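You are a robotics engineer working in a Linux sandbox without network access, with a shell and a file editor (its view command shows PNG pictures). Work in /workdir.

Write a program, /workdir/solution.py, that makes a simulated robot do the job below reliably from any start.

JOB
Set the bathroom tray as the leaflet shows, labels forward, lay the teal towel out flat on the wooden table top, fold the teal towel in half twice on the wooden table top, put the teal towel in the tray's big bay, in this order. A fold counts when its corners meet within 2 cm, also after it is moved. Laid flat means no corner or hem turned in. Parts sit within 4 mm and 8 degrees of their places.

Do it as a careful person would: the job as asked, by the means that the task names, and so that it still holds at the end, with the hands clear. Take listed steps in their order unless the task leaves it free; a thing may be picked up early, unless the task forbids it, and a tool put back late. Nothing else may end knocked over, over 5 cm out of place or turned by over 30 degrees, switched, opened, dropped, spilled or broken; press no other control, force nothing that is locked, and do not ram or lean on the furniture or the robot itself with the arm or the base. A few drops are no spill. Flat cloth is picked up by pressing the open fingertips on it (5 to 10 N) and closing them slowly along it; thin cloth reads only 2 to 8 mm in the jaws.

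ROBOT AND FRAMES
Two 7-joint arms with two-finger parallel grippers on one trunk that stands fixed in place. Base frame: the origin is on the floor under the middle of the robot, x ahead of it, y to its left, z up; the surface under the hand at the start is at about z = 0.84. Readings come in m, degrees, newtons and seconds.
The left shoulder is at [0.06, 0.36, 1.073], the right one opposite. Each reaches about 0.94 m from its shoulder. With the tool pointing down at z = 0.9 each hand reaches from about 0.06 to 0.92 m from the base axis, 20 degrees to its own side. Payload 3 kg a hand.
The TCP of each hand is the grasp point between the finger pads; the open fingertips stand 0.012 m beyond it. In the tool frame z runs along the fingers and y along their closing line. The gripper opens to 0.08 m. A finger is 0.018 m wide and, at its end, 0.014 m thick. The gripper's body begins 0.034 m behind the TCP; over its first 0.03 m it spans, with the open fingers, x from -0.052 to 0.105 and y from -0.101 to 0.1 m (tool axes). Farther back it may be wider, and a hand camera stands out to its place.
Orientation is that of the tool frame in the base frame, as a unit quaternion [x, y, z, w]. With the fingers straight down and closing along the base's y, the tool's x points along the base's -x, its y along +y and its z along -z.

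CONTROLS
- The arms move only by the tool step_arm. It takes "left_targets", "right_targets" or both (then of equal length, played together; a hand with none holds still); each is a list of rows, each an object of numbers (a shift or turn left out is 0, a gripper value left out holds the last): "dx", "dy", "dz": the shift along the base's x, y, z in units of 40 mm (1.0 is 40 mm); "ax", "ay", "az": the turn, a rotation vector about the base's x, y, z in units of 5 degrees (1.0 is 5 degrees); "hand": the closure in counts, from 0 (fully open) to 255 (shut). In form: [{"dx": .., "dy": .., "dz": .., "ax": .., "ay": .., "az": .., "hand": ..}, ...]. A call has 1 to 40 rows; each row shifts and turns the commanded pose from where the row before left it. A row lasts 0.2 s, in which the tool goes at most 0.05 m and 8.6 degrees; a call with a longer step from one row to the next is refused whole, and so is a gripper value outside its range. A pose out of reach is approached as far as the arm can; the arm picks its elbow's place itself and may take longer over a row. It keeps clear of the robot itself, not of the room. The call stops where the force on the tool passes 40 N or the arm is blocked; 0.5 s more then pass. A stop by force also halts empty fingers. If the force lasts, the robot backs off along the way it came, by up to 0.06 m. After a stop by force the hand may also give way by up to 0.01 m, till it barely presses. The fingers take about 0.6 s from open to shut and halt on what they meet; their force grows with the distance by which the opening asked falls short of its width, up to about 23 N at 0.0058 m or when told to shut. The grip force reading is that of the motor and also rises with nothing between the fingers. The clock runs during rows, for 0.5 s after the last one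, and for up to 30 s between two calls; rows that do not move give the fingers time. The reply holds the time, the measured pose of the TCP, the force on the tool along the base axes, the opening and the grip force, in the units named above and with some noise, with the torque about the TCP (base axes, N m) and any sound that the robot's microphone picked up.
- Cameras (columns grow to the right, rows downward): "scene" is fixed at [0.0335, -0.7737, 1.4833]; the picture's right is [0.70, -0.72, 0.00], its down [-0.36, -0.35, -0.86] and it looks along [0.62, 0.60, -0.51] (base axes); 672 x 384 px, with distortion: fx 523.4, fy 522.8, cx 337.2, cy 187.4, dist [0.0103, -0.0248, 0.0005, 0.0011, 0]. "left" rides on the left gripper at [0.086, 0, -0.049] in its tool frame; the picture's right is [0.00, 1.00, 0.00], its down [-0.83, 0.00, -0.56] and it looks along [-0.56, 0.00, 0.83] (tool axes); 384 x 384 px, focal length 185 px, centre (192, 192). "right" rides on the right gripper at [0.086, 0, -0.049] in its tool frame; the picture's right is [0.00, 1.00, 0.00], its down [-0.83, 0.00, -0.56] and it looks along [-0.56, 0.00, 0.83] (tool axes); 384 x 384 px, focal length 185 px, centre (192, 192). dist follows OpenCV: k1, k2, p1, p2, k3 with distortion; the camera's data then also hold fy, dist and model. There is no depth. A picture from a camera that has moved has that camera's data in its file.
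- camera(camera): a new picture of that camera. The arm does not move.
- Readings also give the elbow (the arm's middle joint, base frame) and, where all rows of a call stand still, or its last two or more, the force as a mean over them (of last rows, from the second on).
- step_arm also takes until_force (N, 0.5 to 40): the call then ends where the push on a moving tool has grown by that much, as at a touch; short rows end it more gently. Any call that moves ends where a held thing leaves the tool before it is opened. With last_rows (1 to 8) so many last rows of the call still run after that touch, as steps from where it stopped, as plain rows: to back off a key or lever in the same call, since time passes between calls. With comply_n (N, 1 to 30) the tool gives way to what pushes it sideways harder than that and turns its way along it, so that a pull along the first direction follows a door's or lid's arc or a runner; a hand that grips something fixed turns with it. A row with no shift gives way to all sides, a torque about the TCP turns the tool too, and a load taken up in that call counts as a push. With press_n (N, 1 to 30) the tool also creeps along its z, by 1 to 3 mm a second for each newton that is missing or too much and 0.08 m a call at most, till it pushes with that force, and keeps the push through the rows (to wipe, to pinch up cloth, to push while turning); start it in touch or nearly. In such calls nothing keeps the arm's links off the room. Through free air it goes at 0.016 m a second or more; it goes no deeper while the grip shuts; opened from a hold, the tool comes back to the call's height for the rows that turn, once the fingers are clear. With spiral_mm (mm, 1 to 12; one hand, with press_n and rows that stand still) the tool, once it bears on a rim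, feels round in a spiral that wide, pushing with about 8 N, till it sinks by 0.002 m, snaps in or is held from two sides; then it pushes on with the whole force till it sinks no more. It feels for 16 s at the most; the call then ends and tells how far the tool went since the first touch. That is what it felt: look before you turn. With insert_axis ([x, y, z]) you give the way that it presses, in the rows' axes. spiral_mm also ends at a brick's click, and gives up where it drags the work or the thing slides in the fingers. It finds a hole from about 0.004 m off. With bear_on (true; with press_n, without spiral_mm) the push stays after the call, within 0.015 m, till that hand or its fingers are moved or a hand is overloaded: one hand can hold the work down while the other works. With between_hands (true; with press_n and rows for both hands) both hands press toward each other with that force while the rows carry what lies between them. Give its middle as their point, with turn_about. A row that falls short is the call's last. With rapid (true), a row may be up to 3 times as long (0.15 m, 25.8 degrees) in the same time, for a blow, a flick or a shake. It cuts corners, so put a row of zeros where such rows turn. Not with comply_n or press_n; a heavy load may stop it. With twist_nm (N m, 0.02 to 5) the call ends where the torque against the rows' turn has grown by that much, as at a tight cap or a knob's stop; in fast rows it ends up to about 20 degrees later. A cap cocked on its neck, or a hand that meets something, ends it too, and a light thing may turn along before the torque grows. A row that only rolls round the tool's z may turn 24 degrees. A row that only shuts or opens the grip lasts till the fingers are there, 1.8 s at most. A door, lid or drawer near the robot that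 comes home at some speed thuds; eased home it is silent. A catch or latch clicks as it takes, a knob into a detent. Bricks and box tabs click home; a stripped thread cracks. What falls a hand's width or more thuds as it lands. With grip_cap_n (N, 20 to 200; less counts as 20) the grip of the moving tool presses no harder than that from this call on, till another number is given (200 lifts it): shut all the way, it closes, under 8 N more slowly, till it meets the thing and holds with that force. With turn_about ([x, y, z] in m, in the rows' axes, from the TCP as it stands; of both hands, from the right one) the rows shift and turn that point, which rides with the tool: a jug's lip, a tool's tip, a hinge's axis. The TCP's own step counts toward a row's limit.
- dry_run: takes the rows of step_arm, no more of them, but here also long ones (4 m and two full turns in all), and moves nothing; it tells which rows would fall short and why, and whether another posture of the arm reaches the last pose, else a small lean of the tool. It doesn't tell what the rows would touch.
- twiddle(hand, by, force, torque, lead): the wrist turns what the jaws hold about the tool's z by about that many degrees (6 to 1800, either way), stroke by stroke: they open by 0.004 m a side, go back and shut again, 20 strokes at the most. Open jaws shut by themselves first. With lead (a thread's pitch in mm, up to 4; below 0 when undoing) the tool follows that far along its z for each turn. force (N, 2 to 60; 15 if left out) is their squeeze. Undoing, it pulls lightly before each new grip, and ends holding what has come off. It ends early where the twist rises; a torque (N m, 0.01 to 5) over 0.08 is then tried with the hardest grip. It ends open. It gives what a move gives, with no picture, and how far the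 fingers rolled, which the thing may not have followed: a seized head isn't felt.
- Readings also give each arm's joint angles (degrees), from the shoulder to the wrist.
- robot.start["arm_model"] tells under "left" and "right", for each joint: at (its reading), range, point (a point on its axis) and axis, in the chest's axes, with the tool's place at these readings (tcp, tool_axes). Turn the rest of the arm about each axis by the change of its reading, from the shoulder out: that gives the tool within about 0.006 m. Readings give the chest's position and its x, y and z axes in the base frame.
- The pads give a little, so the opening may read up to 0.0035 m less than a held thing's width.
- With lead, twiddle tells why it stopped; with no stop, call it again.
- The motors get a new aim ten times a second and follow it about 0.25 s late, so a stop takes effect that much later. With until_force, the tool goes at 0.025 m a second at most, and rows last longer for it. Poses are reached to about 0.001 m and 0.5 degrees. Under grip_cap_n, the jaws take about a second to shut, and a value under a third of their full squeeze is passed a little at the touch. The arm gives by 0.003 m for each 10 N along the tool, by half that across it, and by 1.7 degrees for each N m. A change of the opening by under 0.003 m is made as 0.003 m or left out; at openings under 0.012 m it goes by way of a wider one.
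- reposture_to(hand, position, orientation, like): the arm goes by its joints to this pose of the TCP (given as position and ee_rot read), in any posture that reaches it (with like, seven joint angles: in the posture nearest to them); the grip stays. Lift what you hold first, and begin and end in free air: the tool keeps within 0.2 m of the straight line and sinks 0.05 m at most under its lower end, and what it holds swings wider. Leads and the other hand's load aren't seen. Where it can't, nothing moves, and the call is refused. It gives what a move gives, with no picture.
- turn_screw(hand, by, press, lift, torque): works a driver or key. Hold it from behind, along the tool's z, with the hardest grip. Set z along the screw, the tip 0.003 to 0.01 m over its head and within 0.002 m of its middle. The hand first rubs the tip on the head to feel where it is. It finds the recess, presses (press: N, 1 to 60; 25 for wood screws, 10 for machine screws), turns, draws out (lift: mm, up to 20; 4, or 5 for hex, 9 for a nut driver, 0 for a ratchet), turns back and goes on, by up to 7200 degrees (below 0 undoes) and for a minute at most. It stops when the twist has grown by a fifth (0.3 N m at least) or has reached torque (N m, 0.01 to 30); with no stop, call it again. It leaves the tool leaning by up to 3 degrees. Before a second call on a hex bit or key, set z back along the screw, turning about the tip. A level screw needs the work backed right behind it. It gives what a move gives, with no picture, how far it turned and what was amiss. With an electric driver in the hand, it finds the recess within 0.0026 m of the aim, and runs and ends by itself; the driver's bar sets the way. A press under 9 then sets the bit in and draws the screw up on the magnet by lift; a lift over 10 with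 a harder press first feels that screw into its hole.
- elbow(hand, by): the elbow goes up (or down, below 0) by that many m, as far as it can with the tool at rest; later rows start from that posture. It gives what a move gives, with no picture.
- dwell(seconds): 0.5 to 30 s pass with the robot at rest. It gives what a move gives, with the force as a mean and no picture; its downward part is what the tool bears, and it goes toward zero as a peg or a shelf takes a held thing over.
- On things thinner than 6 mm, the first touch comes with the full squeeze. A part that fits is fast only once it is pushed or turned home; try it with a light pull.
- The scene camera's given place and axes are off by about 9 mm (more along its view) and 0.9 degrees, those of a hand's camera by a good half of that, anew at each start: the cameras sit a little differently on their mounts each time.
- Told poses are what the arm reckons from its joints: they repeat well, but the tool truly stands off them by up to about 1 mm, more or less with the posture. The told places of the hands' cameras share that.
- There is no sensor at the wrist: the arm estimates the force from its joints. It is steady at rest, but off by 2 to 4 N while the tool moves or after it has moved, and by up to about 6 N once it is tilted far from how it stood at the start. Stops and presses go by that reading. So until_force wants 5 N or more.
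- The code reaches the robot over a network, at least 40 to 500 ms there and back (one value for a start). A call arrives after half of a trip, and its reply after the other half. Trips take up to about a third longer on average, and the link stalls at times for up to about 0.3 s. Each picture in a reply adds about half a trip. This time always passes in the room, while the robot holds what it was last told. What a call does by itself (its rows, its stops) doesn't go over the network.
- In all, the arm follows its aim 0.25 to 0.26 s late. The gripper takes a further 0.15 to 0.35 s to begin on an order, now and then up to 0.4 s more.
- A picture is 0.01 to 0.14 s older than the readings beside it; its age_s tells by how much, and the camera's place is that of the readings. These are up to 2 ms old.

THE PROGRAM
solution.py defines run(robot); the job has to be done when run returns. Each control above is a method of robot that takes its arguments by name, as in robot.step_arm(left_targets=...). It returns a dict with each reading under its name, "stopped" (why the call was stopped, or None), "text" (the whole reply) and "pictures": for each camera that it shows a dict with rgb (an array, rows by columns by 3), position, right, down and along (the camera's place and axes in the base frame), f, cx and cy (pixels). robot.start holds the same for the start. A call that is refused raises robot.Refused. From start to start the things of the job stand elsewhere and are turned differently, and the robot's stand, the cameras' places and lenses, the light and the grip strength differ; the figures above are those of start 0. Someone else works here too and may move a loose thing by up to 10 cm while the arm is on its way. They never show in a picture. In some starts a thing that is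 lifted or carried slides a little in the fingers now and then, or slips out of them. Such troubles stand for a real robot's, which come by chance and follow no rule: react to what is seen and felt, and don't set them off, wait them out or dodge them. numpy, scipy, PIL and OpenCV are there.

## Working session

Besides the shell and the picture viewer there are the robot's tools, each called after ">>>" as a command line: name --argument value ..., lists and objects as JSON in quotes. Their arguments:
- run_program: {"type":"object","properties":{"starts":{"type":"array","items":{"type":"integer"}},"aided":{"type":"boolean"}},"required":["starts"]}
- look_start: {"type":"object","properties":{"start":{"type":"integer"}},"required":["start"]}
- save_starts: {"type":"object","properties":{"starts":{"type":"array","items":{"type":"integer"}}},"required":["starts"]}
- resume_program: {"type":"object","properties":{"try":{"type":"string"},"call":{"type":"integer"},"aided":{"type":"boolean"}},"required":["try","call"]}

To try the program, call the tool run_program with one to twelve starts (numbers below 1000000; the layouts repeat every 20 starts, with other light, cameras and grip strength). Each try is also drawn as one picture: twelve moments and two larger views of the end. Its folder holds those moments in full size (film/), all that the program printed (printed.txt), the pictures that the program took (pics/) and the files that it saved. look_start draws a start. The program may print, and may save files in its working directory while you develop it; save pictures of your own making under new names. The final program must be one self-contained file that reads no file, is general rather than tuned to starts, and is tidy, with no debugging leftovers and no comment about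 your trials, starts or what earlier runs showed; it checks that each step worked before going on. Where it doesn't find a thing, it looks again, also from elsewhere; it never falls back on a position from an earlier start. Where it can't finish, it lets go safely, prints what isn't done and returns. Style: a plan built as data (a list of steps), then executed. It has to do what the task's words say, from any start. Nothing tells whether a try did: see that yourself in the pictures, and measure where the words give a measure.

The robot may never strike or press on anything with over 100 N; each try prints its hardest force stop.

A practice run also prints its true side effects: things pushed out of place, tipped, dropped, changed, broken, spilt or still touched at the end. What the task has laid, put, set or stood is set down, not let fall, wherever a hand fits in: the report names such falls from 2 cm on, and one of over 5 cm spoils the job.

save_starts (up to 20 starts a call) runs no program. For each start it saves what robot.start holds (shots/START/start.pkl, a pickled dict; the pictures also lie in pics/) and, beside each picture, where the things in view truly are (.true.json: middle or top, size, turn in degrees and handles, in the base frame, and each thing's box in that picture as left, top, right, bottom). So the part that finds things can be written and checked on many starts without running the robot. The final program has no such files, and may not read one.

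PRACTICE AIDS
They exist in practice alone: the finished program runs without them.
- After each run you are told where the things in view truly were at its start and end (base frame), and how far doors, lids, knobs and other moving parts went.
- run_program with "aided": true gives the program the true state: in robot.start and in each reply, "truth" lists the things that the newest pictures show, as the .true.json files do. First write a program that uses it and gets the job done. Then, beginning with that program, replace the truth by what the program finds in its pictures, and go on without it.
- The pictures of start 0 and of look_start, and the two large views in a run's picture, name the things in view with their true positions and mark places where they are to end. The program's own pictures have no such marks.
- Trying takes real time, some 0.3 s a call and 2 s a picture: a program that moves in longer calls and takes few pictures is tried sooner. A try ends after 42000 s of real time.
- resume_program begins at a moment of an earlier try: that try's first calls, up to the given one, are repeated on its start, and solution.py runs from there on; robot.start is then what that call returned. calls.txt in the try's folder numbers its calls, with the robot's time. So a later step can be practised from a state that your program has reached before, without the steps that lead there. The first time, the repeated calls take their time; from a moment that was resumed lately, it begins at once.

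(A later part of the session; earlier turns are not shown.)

>>> run_program --starts '[300,401,406,408,313,414,416,418]' --aided true

```text
start 300: the program ran to its end; ended at 361 s after 189 calls; force stops 0; side effects: none; picture: runs/023_start300/film.png
truly, at the start (base frame, m): shampoo refill middle [0.64, 0.005, 0.894], turned -60.0 degrees; shower gel refill middle [0.64, 0.12, 0.894], turned -125.0 degrees; body lotion refill middle [0.64, 0.062, 0.894], turned -70.0 degrees; tooth mug middle [0.55, 0.11, 0.887], turned -90.0 degrees; china soap dish middle [0.555, 0.018, 0.856], turned -10.0 degrees; lemon soap middle [0.467, 0.095, 0.856], turned -102.0 degrees; mug cover middle [0.465, 0.01, 0.854], turned -90.0 degrees; teal towel middle [0.561, -0.287, 0.86], its own corners [[0.641, -0.198, 0.843], [0.567, -0.272, 0.843], [0.389, -0.252, 0.843], [0.569, -0.449, 0.843]], 35% lying open; wooden table top top [0.795, -0.3, 0.84], turned -90.0 degrees; tray's big bay top [0.555, 0.064, 0.846], turned -90.0 degrees; wooden bathroom tray middle [0.555, 0.11, 0.855], turned -90.0 degrees; stud press lever middle [0.906, 0.06, 1.162], turned to -0.0 degrees (shut 0.0, open 38.0); face towel middle [0.82, 0.38, 1.039], its own corners [[0.952, 0.313, 1.037], [0.951, 0.318, 1.042], [0.69, 0.32, 1.043], [0.691, 0.316, 1.037]], 52% lying open; laundry scale pan middle [0.82, 0.38, 1.035], slid to 0.0003 (shut 0.0, open 0.03); yellow t-shirt middle [0.518, 0.407, 0.89], its own corners (two of the hem, then the upper outer ends) [[0.51, 0.487, 0.858], [0.521, 0.415, 0.857], [0.42, 0.358, 0.857], [0.594, 0.462, 0.857]], the middle of its top edge [0.494, 0.319, 0.864], 20% lying open; stud press ram middle [0.955, 0.06, 0.986], slid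 to -0.0 (shut 0.0, open 0.046)
truly, at the end (base frame, m): shampoo refill middle [0.664, 0.209, 0.894], turned -92.0 degrees; shower gel refill middle [0.623, 0.208, 0.894], turned -90.0 degrees; body lotion refill middle [0.58, 0.207, 0.894], turned -88.0 degrees; tooth mug middle [0.527, 0.208, 0.887], turned -45.0 degrees; china soap dish middle [0.451, 0.208, 0.872], turned 90.0 degrees; lemon soap middle [0.451, 0.209, 0.883], turned -90.0 degrees; mug cover middle [0.528, 0.209, 0.923], turned -90.0 degrees; teal towel middle [0.561, -0.287, 0.86], its own corners [[0.641, -0.198, 0.843], [0.567, -0.272, 0.843], [0.389, -0.252, 0.843], [0.569, -0.449, 0.843]], 35% lying open; wooden table top top [0.795, -0.3, 0.84], turned -90.0 degrees; tray's big bay top [0.555, 0.064, 0.846], turned -90.0 degrees; wooden bathroom tray middle [0.555, 0.11, 0.855], turned -90.0 degrees; stud press lever middle [0.906, 0.06, 1.162], turned to -0.0 degrees (shut 0.0, open 38.0); stud press ram middle [0.955, 0.06, 0.986], slid to -0.0 (shut 0.0, open 0.046); face towel middle [0.82, 0.38, 1.039], its own corners [[0.952, 0.313, 1.037], [0.951, 0.318, 1.042], [0.69, 0.32, 1.043], [0.691, 0.316, 1.037]], 52% lying open; laundry scale pan middle [0.82, 0.38, 1.035], slid to 0.0003 (shut 0.0, open 0.03); yellow t-shirt middle [0.518, 0.407, 0.89], its own corners (two of the hem, then the upper outer ends) [[0.51, 0.487, 0.858], [0.521, 0.415, 0.857], [0.42, 0.358, 0.857], [0.594, 0.462, 0.857]], the middle of its top edge [0.494, 0.319, 0.864], 20% lying open
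truly, parts that move: stud press lever turns from 0 (shut) to 38 (open) degrees: -0 at the start, -0 to -0 on the way, -0 at the end; laundry scale pan slides from 0 (shut) to 30 (open) mm: 0.3 at the start, 0.3 to 0.3 on the way, 0.3 at the end; stud press ram slides from 0 (shut) to 46 (open) mm: -0 at the start, -0 to -0 on the way, -0 at the end

start 401: the program ran to its end; ended at 285 s after 183 calls; force stops 0; side effects: none; picture: runs/023_start401/film.png
truly, at the start (base frame, m): shampoo refill middle [0.514, -0.16, 0.888], turned 31.0 degrees; shower gel refill middle [0.523, 0.019, 0.894], turned 11.0 degrees; body lotion refill middle [0.541, -0.073, 0.894], turned 133.0 degrees; tooth mug middle [0.456, 0.024, 0.887], turned 69.0 degrees; china soap dish middle [0.455, -0.082, 0.856], turned -10.0 degrees; lemon soap middle [0.367, -0.005, 0.856], turned -102.0 degrees; mug cover middle [0.365, -0.09, 0.854], turned -90.0 degrees; teal towel middle [0.461, -0.387, 0.86], its own corners [[0.541, -0.298, 0.843], [0.467, -0.372, 0.843], [0.289, -0.352, 0.843], [0.469, -0.549, 0.843]], 35% lying open; wooden table top top [0.695, -0.4, 0.84], turned -90.0 degrees; tray's big bay top [0.455, -0.036, 0.846], turned -90.0 degrees; stud press lever middle [0.806, -0.04, 1.162], turned to -0.0 degrees (shut 0.0, open 38.0); face towel middle [0.72, 0.28, 1.039], its own corners [[0.852, 0.214, 1.037], [0.851, 0.219, 1.042], [0.59, 0.22, 1.043], [0.591, 0.216, 1.037]], 52% lying open; stud press ram middle [0.855, -0.04, 0.986], slid to -0.0 (shut 0.0, open 0.046); laundry scale pan middle [0.72, 0.28, 1.035], slid to 0.0003 (shut 0.0, open 0.03); wooden bathroom tray middle [0.455, 0.01, 0.855], turned -90.0 degrees; press stud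 middle [0.73, -0.025, 0.842], turned 90.0 degrees
truly, at the end (base frame, m): shampoo refill middle [0.566, 0.109, 0.894], turned -89.0 degrees; shower gel refill middle [0.524, 0.107, 0.894], turned -91.0 degrees; body lotion refill middle [0.481, 0.107, 0.894], turned -91.0 degrees; tooth mug middle [0.428, 0.109, 0.887], turned 114.0 degrees; china soap dish middle [0.351, 0.107, 0.872], turned 90.0 degrees; lemon soap middle [0.352, 0.109, 0.883], turned -90.0 degrees; mug cover middle [0.427, 0.11, 0.923], turned -45.0 degrees; teal towel middle [0.461, -0.387, 0.86], its own corners [[0.541, -0.298, 0.843], [0.467, -0.372, 0.843], [0.289, -0.352, 0.843], [0.469, -0.549, 0.843]], 35% lying open; wooden table top top [0.695, -0.4, 0.84], turned -90.0 degrees; tray's big bay top [0.455, -0.036, 0.846], turned -90.0 degrees; wooden bathroom tray middle [0.455, 0.01, 0.855], turned -90.0 degrees; stud press lever middle [0.806, -0.04, 1.162], turned to -0.0 degrees (shut 0.0, open 38.0); stud press ram middle [0.855, -0.04, 0.986], slid to -0.0 (shut 0.0, open 0.046); face towel middle [0.72, 0.28, 1.039], its own corners [[0.852, 0.214, 1.037], [0.851, 0.219, 1.043], [0.59, 0.22, 1.043], [0.591, 0.216, 1.037]], 52% lying open; laundry scale pan middle [0.72, 0.28, 1.035], slid to 0.0001 (shut 0.0, open 0.03); yellow t-shirt middle [0.418, 0.307, 0.89], its own corners (two of the hem, then the upper outer ends) [[0.41, 0.387, 0.858], [0.421, 0.315, 0.857], [0.32, 0.258, 0.857], [0.494, 0.362, 0.857]], the middle of its top edge [0.394, 0.22, 0.864], 20% lying open
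truly, parts that move: stud press lever turns from 0 (shut) to 38 (open) degrees: -0 at the start, -0 to -0 on the way, -0 at the end; stud press ram slides from 0 (shut) to 46 (open) mm: -0 at the start, -0 to -0 on the way, -0 at the end; laundry scale pan slides from 0 (shut) to 30 (open) mm: 0.3 at the start, 0.1 to 0.3 on the way, 0.1 at the end

start 406: the program ran to its end; ended at 294 s after 177 calls; force stops 0; side effects: none; picture: runs/023_start406/film.png
truly, at the start (base frame, m): shampoo refill middle [0.59, -0.045, 0.894], turned -60.0 degrees; shower gel refill middle [0.564, 0.034, 0.894], turned -147.0 degrees; body lotion refill middle [0.518, -0.113, 0.888], turned 24.0 degrees; tooth mug middle [0.458, 0.045, 0.887], turned 81.0 degrees; china soap dish middle [0.505, -0.032, 0.856], turned -10.0 degrees; lemon soap middle [0.418, -0.149, 0.85], turned 125.0 degrees; mug cover middle [0.415, -0.04, 0.854], turned -90.0 degrees; teal towel middle [0.511, -0.337, 0.86], its own corners [[0.591, -0.248, 0.843], [0.517, -0.322, 0.843], [0.339, -0.302, 0.843], [0.519, -0.499, 0.843]], 35% lying open; wooden table top top [0.745, -0.35, 0.84], turned -90.0 degrees; tray's big bay top [0.505, 0.014, 0.846], turned -90.0 degrees; wooden bathroom tray middle [0.505, 0.06, 0.855], turned -90.0 degrees; yellow t-shirt middle [0.468, 0.357, 0.89], its own corners (two of the hem, then the upper outer ends) [[0.46, 0.437, 0.858], [0.471, 0.365, 0.857], [0.37, 0.308, 0.857], [0.544, 0.412, 0.857]], the middle of its top edge [0.444, 0.269, 0.864], 20% lying open; small blue tub middle [0.459, 0.361, 0.894], turned -90.0 degrees; bathroom tray leaflet middle [0.845, -0.475, 0.973], turned -90.0 degrees; film sleeve middle [0.65, -0.65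, 0.84], its own corners [[0.71, -0.73, 0.84], [0.71, -0.57, 0.84], [0.59, -0.57, 0.84], [0.59, -0.73, 0.84]], 100% lying open
truly, at the end (base frame, m): shampoo refill middle [0.616, 0.158, 0.894], turned -89.0 degrees; shower gel refill middle [0.573, 0.159, 0.894], turned -92.0 degrees; body lotion refill middle [0.53, 0.159, 0.894], turned -91.0 degrees; tooth mug middle [0.477, 0.158, 0.887], turned 127.0 degrees; china soap dish middle [0.402, 0.159, 0.872], turned 90.0 degrees; lemon soap middle [0.401, 0.159, 0.883], turned 91.0 degrees; mug cover middle [0.476, 0.158, 0.923], turned -90.0 degrees; teal towel middle [0.511, -0.337, 0.86], its own corners [[0.591, -0.248, 0.843], [0.517, -0.322, 0.843], [0.339, -0.302, 0.843], [0.519, -0.499, 0.843]], 35% lying open; wooden table top top [0.745, -0.35, 0.84], turned -90.0 degrees; tray's big bay top [0.505, 0.014, 0.846], turned -90.0 degrees; wooden bathroom tray middle [0.505, 0.06, 0.855], turned -90.0 degrees; stud press lever middle [0.856, 0.01, 1.162], turned to -0.0 degrees (shut 0.0, open 38.0); stud press ram middle [0.905, 0.01, 0.986], slid to -0.0 (shut 0.0, open 0.046); laundry scale pan middle [0.77, 0.33, 1.035], slid to 0.0003 (shut 0.0, open 0.03); yellow t-shirt middle [0.468, 0.357, 0.89], its own corners (two of the hem, then the upper outer ends) [[0.46, 0.437, 0.858], [0.471, 0.365, 0.857], [0.37, 0.308, 0.857], [0.544, 0.412, 0.857]], the middle of its top edge [0.444, 0.269, 0.864], 20% lying open; small blue tub middle [0.459, 0.361, 0.894], turned -90.0 degrees
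truly, parts that move: stud press lever turns from 0 (shut) to 38 (open) degrees: -0 at the start, -0 to -0 on the way, -0 at the end; laundry scale pan slides from 0 (shut) to 30 (open) mm: 0.3 at the start, 0.3 to 0.3 on the way, 0.3 at the end; stud press ram slides from 0 (shut) to 46 (open) mm: -0 at the start, -0 to -0 on the way, -0 at the end

start 408: the program ran to its end; ended at 278 s after 177 calls; force stops 0; side effects: none; picture: runs/023_start408/film.png
truly, at the start (base frame, m): shampoo refill middle [0.54, -0.045, 0.894], turned -60.0 degrees; shower gel refill middle [0.514, 0.067, 0.894], turned 22.0 degrees; body lotion refill middle [0.54, 0.012, 0.894], turned -70.0 degrees; tooth mug middle [0.45, 0.06, 0.887], turned -90.0 degrees; china soap dish middle [0.455, -0.032, 0.856], turned -10.0 degrees; lemon soap middle [0.367, 0.045, 0.856], turned -102.0 degrees; mug cover middle [0.365, -0.04, 0.854], turned -90.0 degrees; teal towel middle [0.461, -0.337, 0.86], its own corners [[0.541, -0.248, 0.843], [0.467, -0.322, 0.843], [0.289, -0.302, 0.843], [0.469, -0.499, 0.843]], 35% lying open; wooden table top top [0.695, -0.35, 0.84], turned -90.0 degrees; tray's big bay top [0.455, 0.014, 0.846], turned -90.0 degrees; stud press lever middle [0.806, 0.01, 1.162], turned to -0.0 degrees (shut 0.0, open 38.0); stud press ram middle [0.855, 0.01, 0.986], slid to -0.0 (shut 0.0, open 0.046); press stud middle [0.73, 0.025, 0.842], turned 90.0 degrees; press stud middle [0.73, -0.01, 0.842], turned 90.0 degrees; press stud middle [0.73, -0.045, 0.842], turned 90.0 degrees; wooden bathroom tray middle [0.455, 0.06, 0.855], turned -90.0 degrees
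truly, at the end (base frame, m): shampoo refill middle [0.565, 0.157, 0.894], turned -93.0 degrees; shower gel refill middle [0.524, 0.159, 0.894], turned -91.0 degrees; body lotion refill middle [0.482, 0.157, 0.894], turned -91.0 degrees; tooth mug middle [0.427, 0.158, 0.887], turned -45.0 degrees; china soap dish middle [0.351, 0.157, 0.872], turned 90.0 degrees; lemon soap middle [0.352, 0.159, 0.883], turned -90.0 degrees; mug cover middle [0.426, 0.158, 0.923], turned -43.0 degrees; teal towel middle [0.461, -0.337, 0.86], its own corners [[0.541, -0.248, 0.843], [0.467, -0.322, 0.843], [0.289, -0.302, 0.843], [0.469, -0.499, 0.843]], 35% lying open; wooden table top top [0.695, -0.35, 0.84], turned -90.0 degrees; tray's big bay top [0.455, 0.014, 0.846], turned -90.0 degrees; wooden bathroom tray middle [0.455, 0.06, 0.855], turned -90.0 degrees; stud press lever middle [0.806, 0.01, 1.162], turned to -0.0 degrees (shut 0.0, open 38.0); stud press ram middle [0.855, 0.01, 0.986], slid to -0.0 (shut 0.0, open 0.046); yellow t-shirt middle [0.418, 0.357, 0.89], its own corners (two of the hem, then the upper outer ends) [[0.41, 0.437, 0.858], [0.421, 0.365, 0.857], [0.32, 0.308, 0.857], [0.494, 0.412, 0.857]], the middle of its top edge [0.394, 0.27, 0.864], 20% lying open; small blue tub middle [0.409, 0.361, 0.894], turned -90.0 degrees; laundry scale middle [0.716, 0.33, 0.915], turned -90.0 degrees
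truly, parts that move: stud press lever turns from 0 (shut) to 38 (open) degrees: -0 at the start, -0 to -0 on the way, -0 at the end; stud press ram slides from 0 (shut) to 46 (open) mm: -0 at the start, -0 to -0 on the way, -0 at the end; laundry scale pan slides from 0 (shut) to 30 (open) mm: 0.3 at the start, 0.3 to 0.3 on the way, 0.3 at the end

start 313: the program ran to its end; ended at 309 s after 183 calls; force stops 0; side effects: none; picture: runs/023_start313/film.png
truly, at the start (base frame, m): shampoo refill middle [0.556, -0.111, 0.888], turned -138.0 degrees; shower gel refill middle [0.59, 0.07, 0.894], turned -125.0 degrees; body lotion refill middle [0.59, 0.012, 0.894], turned -70.0 degrees; tooth mug middle [0.484, 0.075, 0.887], turned -172.0 degrees; china soap dish middle [0.47, -0.036, 0.856], turned 173.0 degrees; lemon soap middle [0.399, 0.001, 0.856], turned -88.0 degrees; mug cover middle [0.392, -0.146, 0.848], turned 15.0 degrees; teal towel middle [0.511, -0.337, 0.86], its own corners [[0.591, -0.248, 0.843], [0.517, -0.322, 0.843], [0.339, -0.302, 0.843], [0.519, -0.499, 0.843]], 35% lying open; wooden table top top [0.745, -0.35, 0.84], turned -90.0 degrees; tray's big bay top [0.505, 0.014, 0.846], turned -90.0 degrees; wooden bathroom tray middle [0.505, 0.06, 0.855], turned -90.0 degrees; stud press lever middle [0.856, 0.01, 1.162], turned to -0.0 degrees (shut 0.0, open 38.0); press stud middle [0.78, 0.025, 0.842], turned 90.0 degrees; press stud middle [0.78, -0.01, 0.842], turned 90.0 degrees; press stud middle [0.78, -0.045, 0.842], turned 90.0 degrees; press stud middle [0.78, -0.08, 0.842], turned 90.0 degrees
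truly, at the end (base frame, m): shampoo refill middle [0.616, 0.159, 0.894], turned -91.0 degrees; shower gel refill middle [0.572, 0.159, 0.894], turned -92.0 degrees; body lotion refill middle [0.53, 0.158, 0.894], turned -89.0 degrees; tooth mug middle [0.477, 0.158, 0.887], turned -127.0 degrees; china soap dish middle [0.402, 0.159, 0.872], turned -90.0 degrees; lemon soap middle [0.402, 0.16, 0.883], turned -90.0 degrees; mug cover middle [0.476, 0.158, 0.923], turned 30.0 degrees; teal towel middle [0.511, -0.337, 0.86], its own corners [[0.591, -0.248, 0.843], [0.517, -0.322, 0.843], [0.339, -0.302, 0.843], [0.519, -0.499, 0.843]], 35% lying open; wooden table top top [0.745, -0.35, 0.84], turned -90.0 degrees; tray's big bay top [0.505, 0.014, 0.846], turned -90.0 degrees; wooden bathroom tray middle [0.505, 0.06, 0.855], turned -90.0 degrees; stud press lever middle [0.856, 0.01, 1.162], turned to -0.0 degrees (shut 0.0, open 38.0); press stud middle [0.78, -0.01, 0.842], turned 90.0 degrees; press stud middle [0.78, 0.025, 0.842], turned 90.0 degrees; press stud middle [0.78, -0.045, 0.842], turned 90.0 degrees; press stud middle [0.78, -0.08, 0.842], turned 90.0 degrees
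truly, parts that move: stud press lever turns from 0 (shut) to 38 (open) degrees: -0 at the start, -0 to -0 on the way, -0 at the end; laundry scale pan slides from 0 (shut) to 30 (open) mm: 0.3 at the start, 0.3 to 0.3 on the way, 0.3 at the end; stud press ram slides from 0 (shut) to 46 (open) mm: -0 at the start, -0 to -0 on the way, -0 at the end

start 414: the program ran to its end; ended at 370 s after 260 calls; force stops 0; side effects: bath dish is still touched; picture: runs/023_start414/film.png
truly, at the start (base frame, m): shampoo refill middle [0.45, -0.059, 0.888], turned 149.0 degrees; shower gel refill middle [0.54, 0.145, 0.894], turned -111.0 degrees; body lotion refill middle [0.54, 0.062, 0.894], turned -70.0 degrees; tooth mug middle [0.45, 0.11, 0.887], turned -90.0 degrees; china soap dish middle [0.455, 0.018, 0.856], turned -10.0 degrees; lemon soap middle [0.356, 0.013, 0.856], turned 164.0 degrees; mug cover middle [0.36, -0.082, 0.848], turned -153.0 degrees; teal towel middle [0.461, -0.287, 0.86], its own corners [[0.541, -0.198, 0.843], [0.467, -0.272, 0.843], [0.289, -0.252, 0.843], [0.469, -0.449, 0.843]], 35% lying open; wooden table top top [0.695, -0.3, 0.84], turned -90.0 degrees; tray's big bay top [0.455, 0.064, 0.846], turned -90.0 degrees; stud press lever middle [0.806, 0.06, 1.162], turned to -0.0 degrees (shut 0.0, open 38.0); wooden bathroom tray middle [0.455, 0.11, 0.855], turned -90.0 degrees; bathroom tray leaflet middle [0.795, -0.425, 0.973], turned -90.0 degrees; film sleeve middle [0.6, -0.6, 0.84], its own corners [[0.66, -0.68, 0.84], [0.66, -0.52, 0.84], [0.54, -0.52, 0.84], [0.54, -0.68, 0.84]], 100% lying open; press stud middle [0.73, 0.04, 0.842], turned 90.0 degrees; press stud middle [0.73, 0.005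, 0.842], turned 90.0 degrees
truly, at the end (base frame, m): shampoo refill middle [0.566, 0.209, 0.894], turned -91.0 degrees; shower gel refill middle [0.525, 0.21, 0.894], turned -91.0 degrees; body lotion refill middle [0.483, 0.211, 0.894], turned -90.0 degrees; tooth mug middle [0.544, 0.095, 0.887], turned -91.0 degrees; china soap dish middle [0.353, 0.215, 0.878], turned 89.0 degrees; lemon soap middle [0.355, 0.016, 0.856], turned 163.0 degrees; mug cover middle [0.36, -0.082, 0.848], turned -153.0 degrees; teal towel middle [0.461, -0.287, 0.86], its own corners [[0.541, -0.198, 0.843], [0.467, -0.272, 0.843], [0.289, -0.252, 0.843], [0.469, -0.449, 0.843]], 35% lying open; wooden table top top [0.695, -0.3, 0.84], turned -90.0 degrees; tray's big bay top [0.455, 0.067, 0.846], turned -91.0 degrees; wooden bathroom tray middle [0.455, 0.113, 0.855], turned -91.0 degrees; yellow t-shirt middle [0.418, 0.407, 0.89], its own corners (two of the hem, then the upper outer ends) [[0.41, 0.487, 0.858], [0.421, 0.415, 0.857], [0.32, 0.358, 0.857], [0.494, 0.462, 0.857]], the middle of its top edge [0.394, 0.319, 0.864], 20% lying open; small blue tub middle [0.409, 0.411, 0.894], turned -90.0 degrees; small cream tub middle [0.422, 0.601, 0.902], turned -90.0 degrees; laundry scale middle [0.716, 0.38, 0.915], turned -90.0 degrees; press stud middle [0.73, 0.075, 0.842], turned 90.0 degrees
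truly, parts that move: stud press lever turns from 0 (shut) to 38 (open) degrees: -0 at the start, -0 to -0 on the way, -0 at the end; stud press ram slides from 0 (shut) to 46 (open) mm: -0 at the start, -0 to -0 on the way, -0 at the end; laundry scale pan slides from 0 (shut) to 30 (open) mm: 0.3 at the start, 0.3 to 0.3 on the way, 0.3 at the end

start 416: the program ran to its end; ended at 499 s after 351 calls; force stops 0; side effects: none; picture: runs/023_start416/film.png
truly, at the start (base frame, m): shampoo refill middle [0.54, -0.145, 0.894], turned -60.0 degrees; shower gel refill middle [0.521, -0.028, 0.894], turned 88.0 degrees; body lotion refill middle [0.54, -0.088, 0.894], turned -70.0 degrees; tooth mug middle [0.45, -0.04, 0.887], turned -90.0 degrees; china soap dish middle [0.455, -0.132, 0.856], turned -10.0 degrees; lemon soap middle [0.367, -0.055, 0.856], turned -102.0 degrees; mug cover middle [0.365, -0.14, 0.854], turned -90.0 degrees; teal towel middle [0.461, -0.437, 0.86], its own corners [[0.541, -0.348, 0.843], [0.467, -0.422, 0.843], [0.289, -0.402, 0.843], [0.469, -0.599, 0.843]], 35% lying open; wooden table top top [0.695, -0.45, 0.84], turned -90.0 degrees; tray's big bay top [0.455, -0.086, 0.846], turned -90.0 degrees; stud press lever middle [0.806, -0.09, 1.162], turned to -0.0 degrees (shut 0.0, open 38.0); wooden bathroom tray middle [0.455, -0.04, 0.855], turned -90.0 degrees; stud press ram middle [0.855, -0.09, 0.986], slid to -0.0 (shut 0.0, open 0.046); press stud middle [0.73, -0.11, 0.842], turned 90.0 degrees; press stud middle [0.73, -0.075, 0.842], turned 90.0 degrees; press stud middle [0.73, -0.145, 0.842], turned 90.0 degrees
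truly, at the end (base frame, m): shampoo refill middle [0.566, 0.061, 0.894], turned -92.0 degrees; shower gel refill middle [0.524, 0.061, 0.894], turned -91.0 degrees; body lotion refill middle [0.484, 0.061, 0.894], turned -92.0 degrees; tooth mug middle [0.429, 0.06, 0.887], turned -105.0 degrees; china soap dish middle [0.354, 0.061, 0.872], turned 90.0 degrees; lemon soap middle [0.353, 0.058, 0.883], turned -90.0 degrees; mug cover middle [0.429, 0.06, 0.923], turned -90.0 degrees; teal towel middle [0.461, -0.437, 0.86], its own corners [[0.541, -0.348, 0.843], [0.467, -0.422, 0.843], [0.289, -0.402, 0.843], [0.469, -0.599, 0.843]], 35% lying open; wooden table top top [0.695, -0.45, 0.84], turned -90.0 degrees; tray's big bay top [0.457, -0.084, 0.846], turned -90.0 degrees; wooden bathroom tray middle [0.457, -0.038, 0.855], turned -90.0 degrees; stud press lever middle [0.806, -0.09, 1.162], turned to -0.0 degrees (shut 0.0, open 38.0); press stud middle [0.73, -0.11, 0.842], turned 90.0 degrees; press stud middle [0.73, -0.075, 0.842], turned 90.0 degrees; press stud middle [0.73, -0.145, 0.842], turned 90.0 degrees; press stud middle [0.73, -0.18, 0.842], turned 90.0 degrees
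truly, parts that move: stud press lever turns from 0 (shut) to 38 (open) degrees: -0 at the start, -0 to -0 on the way, -0 at the end; stud press ram slides from 0 (shut) to 46 (open) mm: -0 at the start, -0 to -0 on the way, -0 at the end; laundry scale pan slides from 0 (shut) to 30 (open) mm: 0.3 at the start, 0.1 to 0.3 on the way, 0.1 at the end

start 418: the program ran to its end; ended at 344 s after 217 calls; force stops 0; side effects: none; picture: runs/023_start418/film.png
truly, at the start (base frame, m): shampoo refill middle [0.546, -0.009, 0.888], turned -112.0 degrees; shower gel refill middle [0.474, -0.011, 0.888], turned 7.0 degrees; body lotion refill middle [0.59, 0.112, 0.894], turned -70.0 degrees; tooth mug middle [0.52, 0.139, 0.887], turned 5.0 degrees; china soap dish middle [0.505, 0.068, 0.856], turned -10.0 degrees; lemon soap middle [0.417, 0.145, 0.856], turned -102.0 degrees; mug cover middle [0.415, 0.06, 0.854], turned -90.0 degrees; teal towel middle [0.511, -0.237, 0.86], its own corners [[0.591, -0.148, 0.843], [0.517, -0.222, 0.843], [0.339, -0.202, 0.843], [0.519, -0.399, 0.843]], 35% lying open; wooden table top top [0.745, -0.25, 0.84], turned -90.0 degrees; tray's big bay top [0.505, 0.114, 0.846], turned -90.0 degrees; stud press lever middle [0.856, 0.11, 1.162], turned to -0.0 degrees (shut 0.0, open 38.0); stud press ram middle [0.905, 0.11, 0.986], slid to -0.0 (shut 0.0, open 0.046); wooden bathroom tray middle [0.505, 0.16, 0.855], turned -90.0 degrees; press stud middle [0.78, 0.125, 0.842], turned 90.0 degrees; face towel middle [0.769, 0.43, 1.039], its own corners [[0.902, 0.364, 1.037], [0.901, 0.369, 1.042], [0.64, 0.37, 1.043], [0.64, 0.366, 1.037]], 52% lying open; laundry scale pan middle [0.77, 0.43,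 1.035], slid to 0.0003 (shut 0.0, open 0.03)
truly, at the end (base frame, m): shampoo refill middle [0.636, 0.255, 0.894], turned -93.0 degrees; shower gel refill middle [0.594, 0.257, 0.894], turned -91.0 degrees; body lotion refill middle [0.552, 0.258, 0.894], turned -94.0 degrees; tooth mug middle [0.499, 0.259, 0.887], turned 48.0 degrees; china soap dish middle [0.421, 0.261, 0.872], turned 90.0 degrees; lemon soap middle [0.423, 0.261, 0.883], turned -91.0 degrees; mug cover middle [0.5, 0.259, 0.923], turned -48.0 degrees; teal towel middle [0.511, -0.237, 0.86], its own corners [[0.591, -0.148, 0.843], [0.517, -0.222, 0.843], [0.339, -0.202, 0.843], [0.519, -0.399, 0.843]], 35% lying open; wooden table top top [0.745, -0.25, 0.84], turned -90.0 degrees; tray's big bay top [0.523, 0.114, 0.846], turned -91.0 degrees; wooden bathroom tray middle [0.524, 0.16, 0.855], turned -91.0 degrees; stud press lever middle [0.856, 0.11, 1.162], turned to -0.0 degrees (shut 0.0, open 38.0); face towel middle [0.769, 0.43, 1.039], its own corners [[0.902, 0.364, 1.037], [0.901, 0.369, 1.042], [0.64, 0.37, 1.043], [0.64, 0.366, 1.037]], 52% lying open; laundry scale pan middle [0.77, 0.43, 1.035], slid to 0.0003 (shut 0.0, open 0.03); yellow t-shirt middle [0.468, 0.457, 0.89], its own corners (two of the hem, then the upper outer ends) [[0.46, 0.537, 0.858], [0.471, 0.466, 0.857], [0.37, 0.408, 0.857], [0.544, 0.512, 0.857]], the middle of its top edge [0.444, 0.37, 0.864], 20% lying open; laundry scale middle [0.766, 0.43, 0.915], turned -90.0 degrees
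truly, parts that move: stud press lever turns from 0 (shut) to 38 (open) degrees: -0 at the start, -0 to -0 on the way, -0 at the end; stud press ram slides from 0 (shut) to 46 (open) mm: -0 at the start, -0 to -0 on the way, -0 at the end; laundry scale pan slides from 0 (shut) to 30 (open) mm: 0.3 at the start, 0.3 to 0.3 on the way, 0.3 at the end
```

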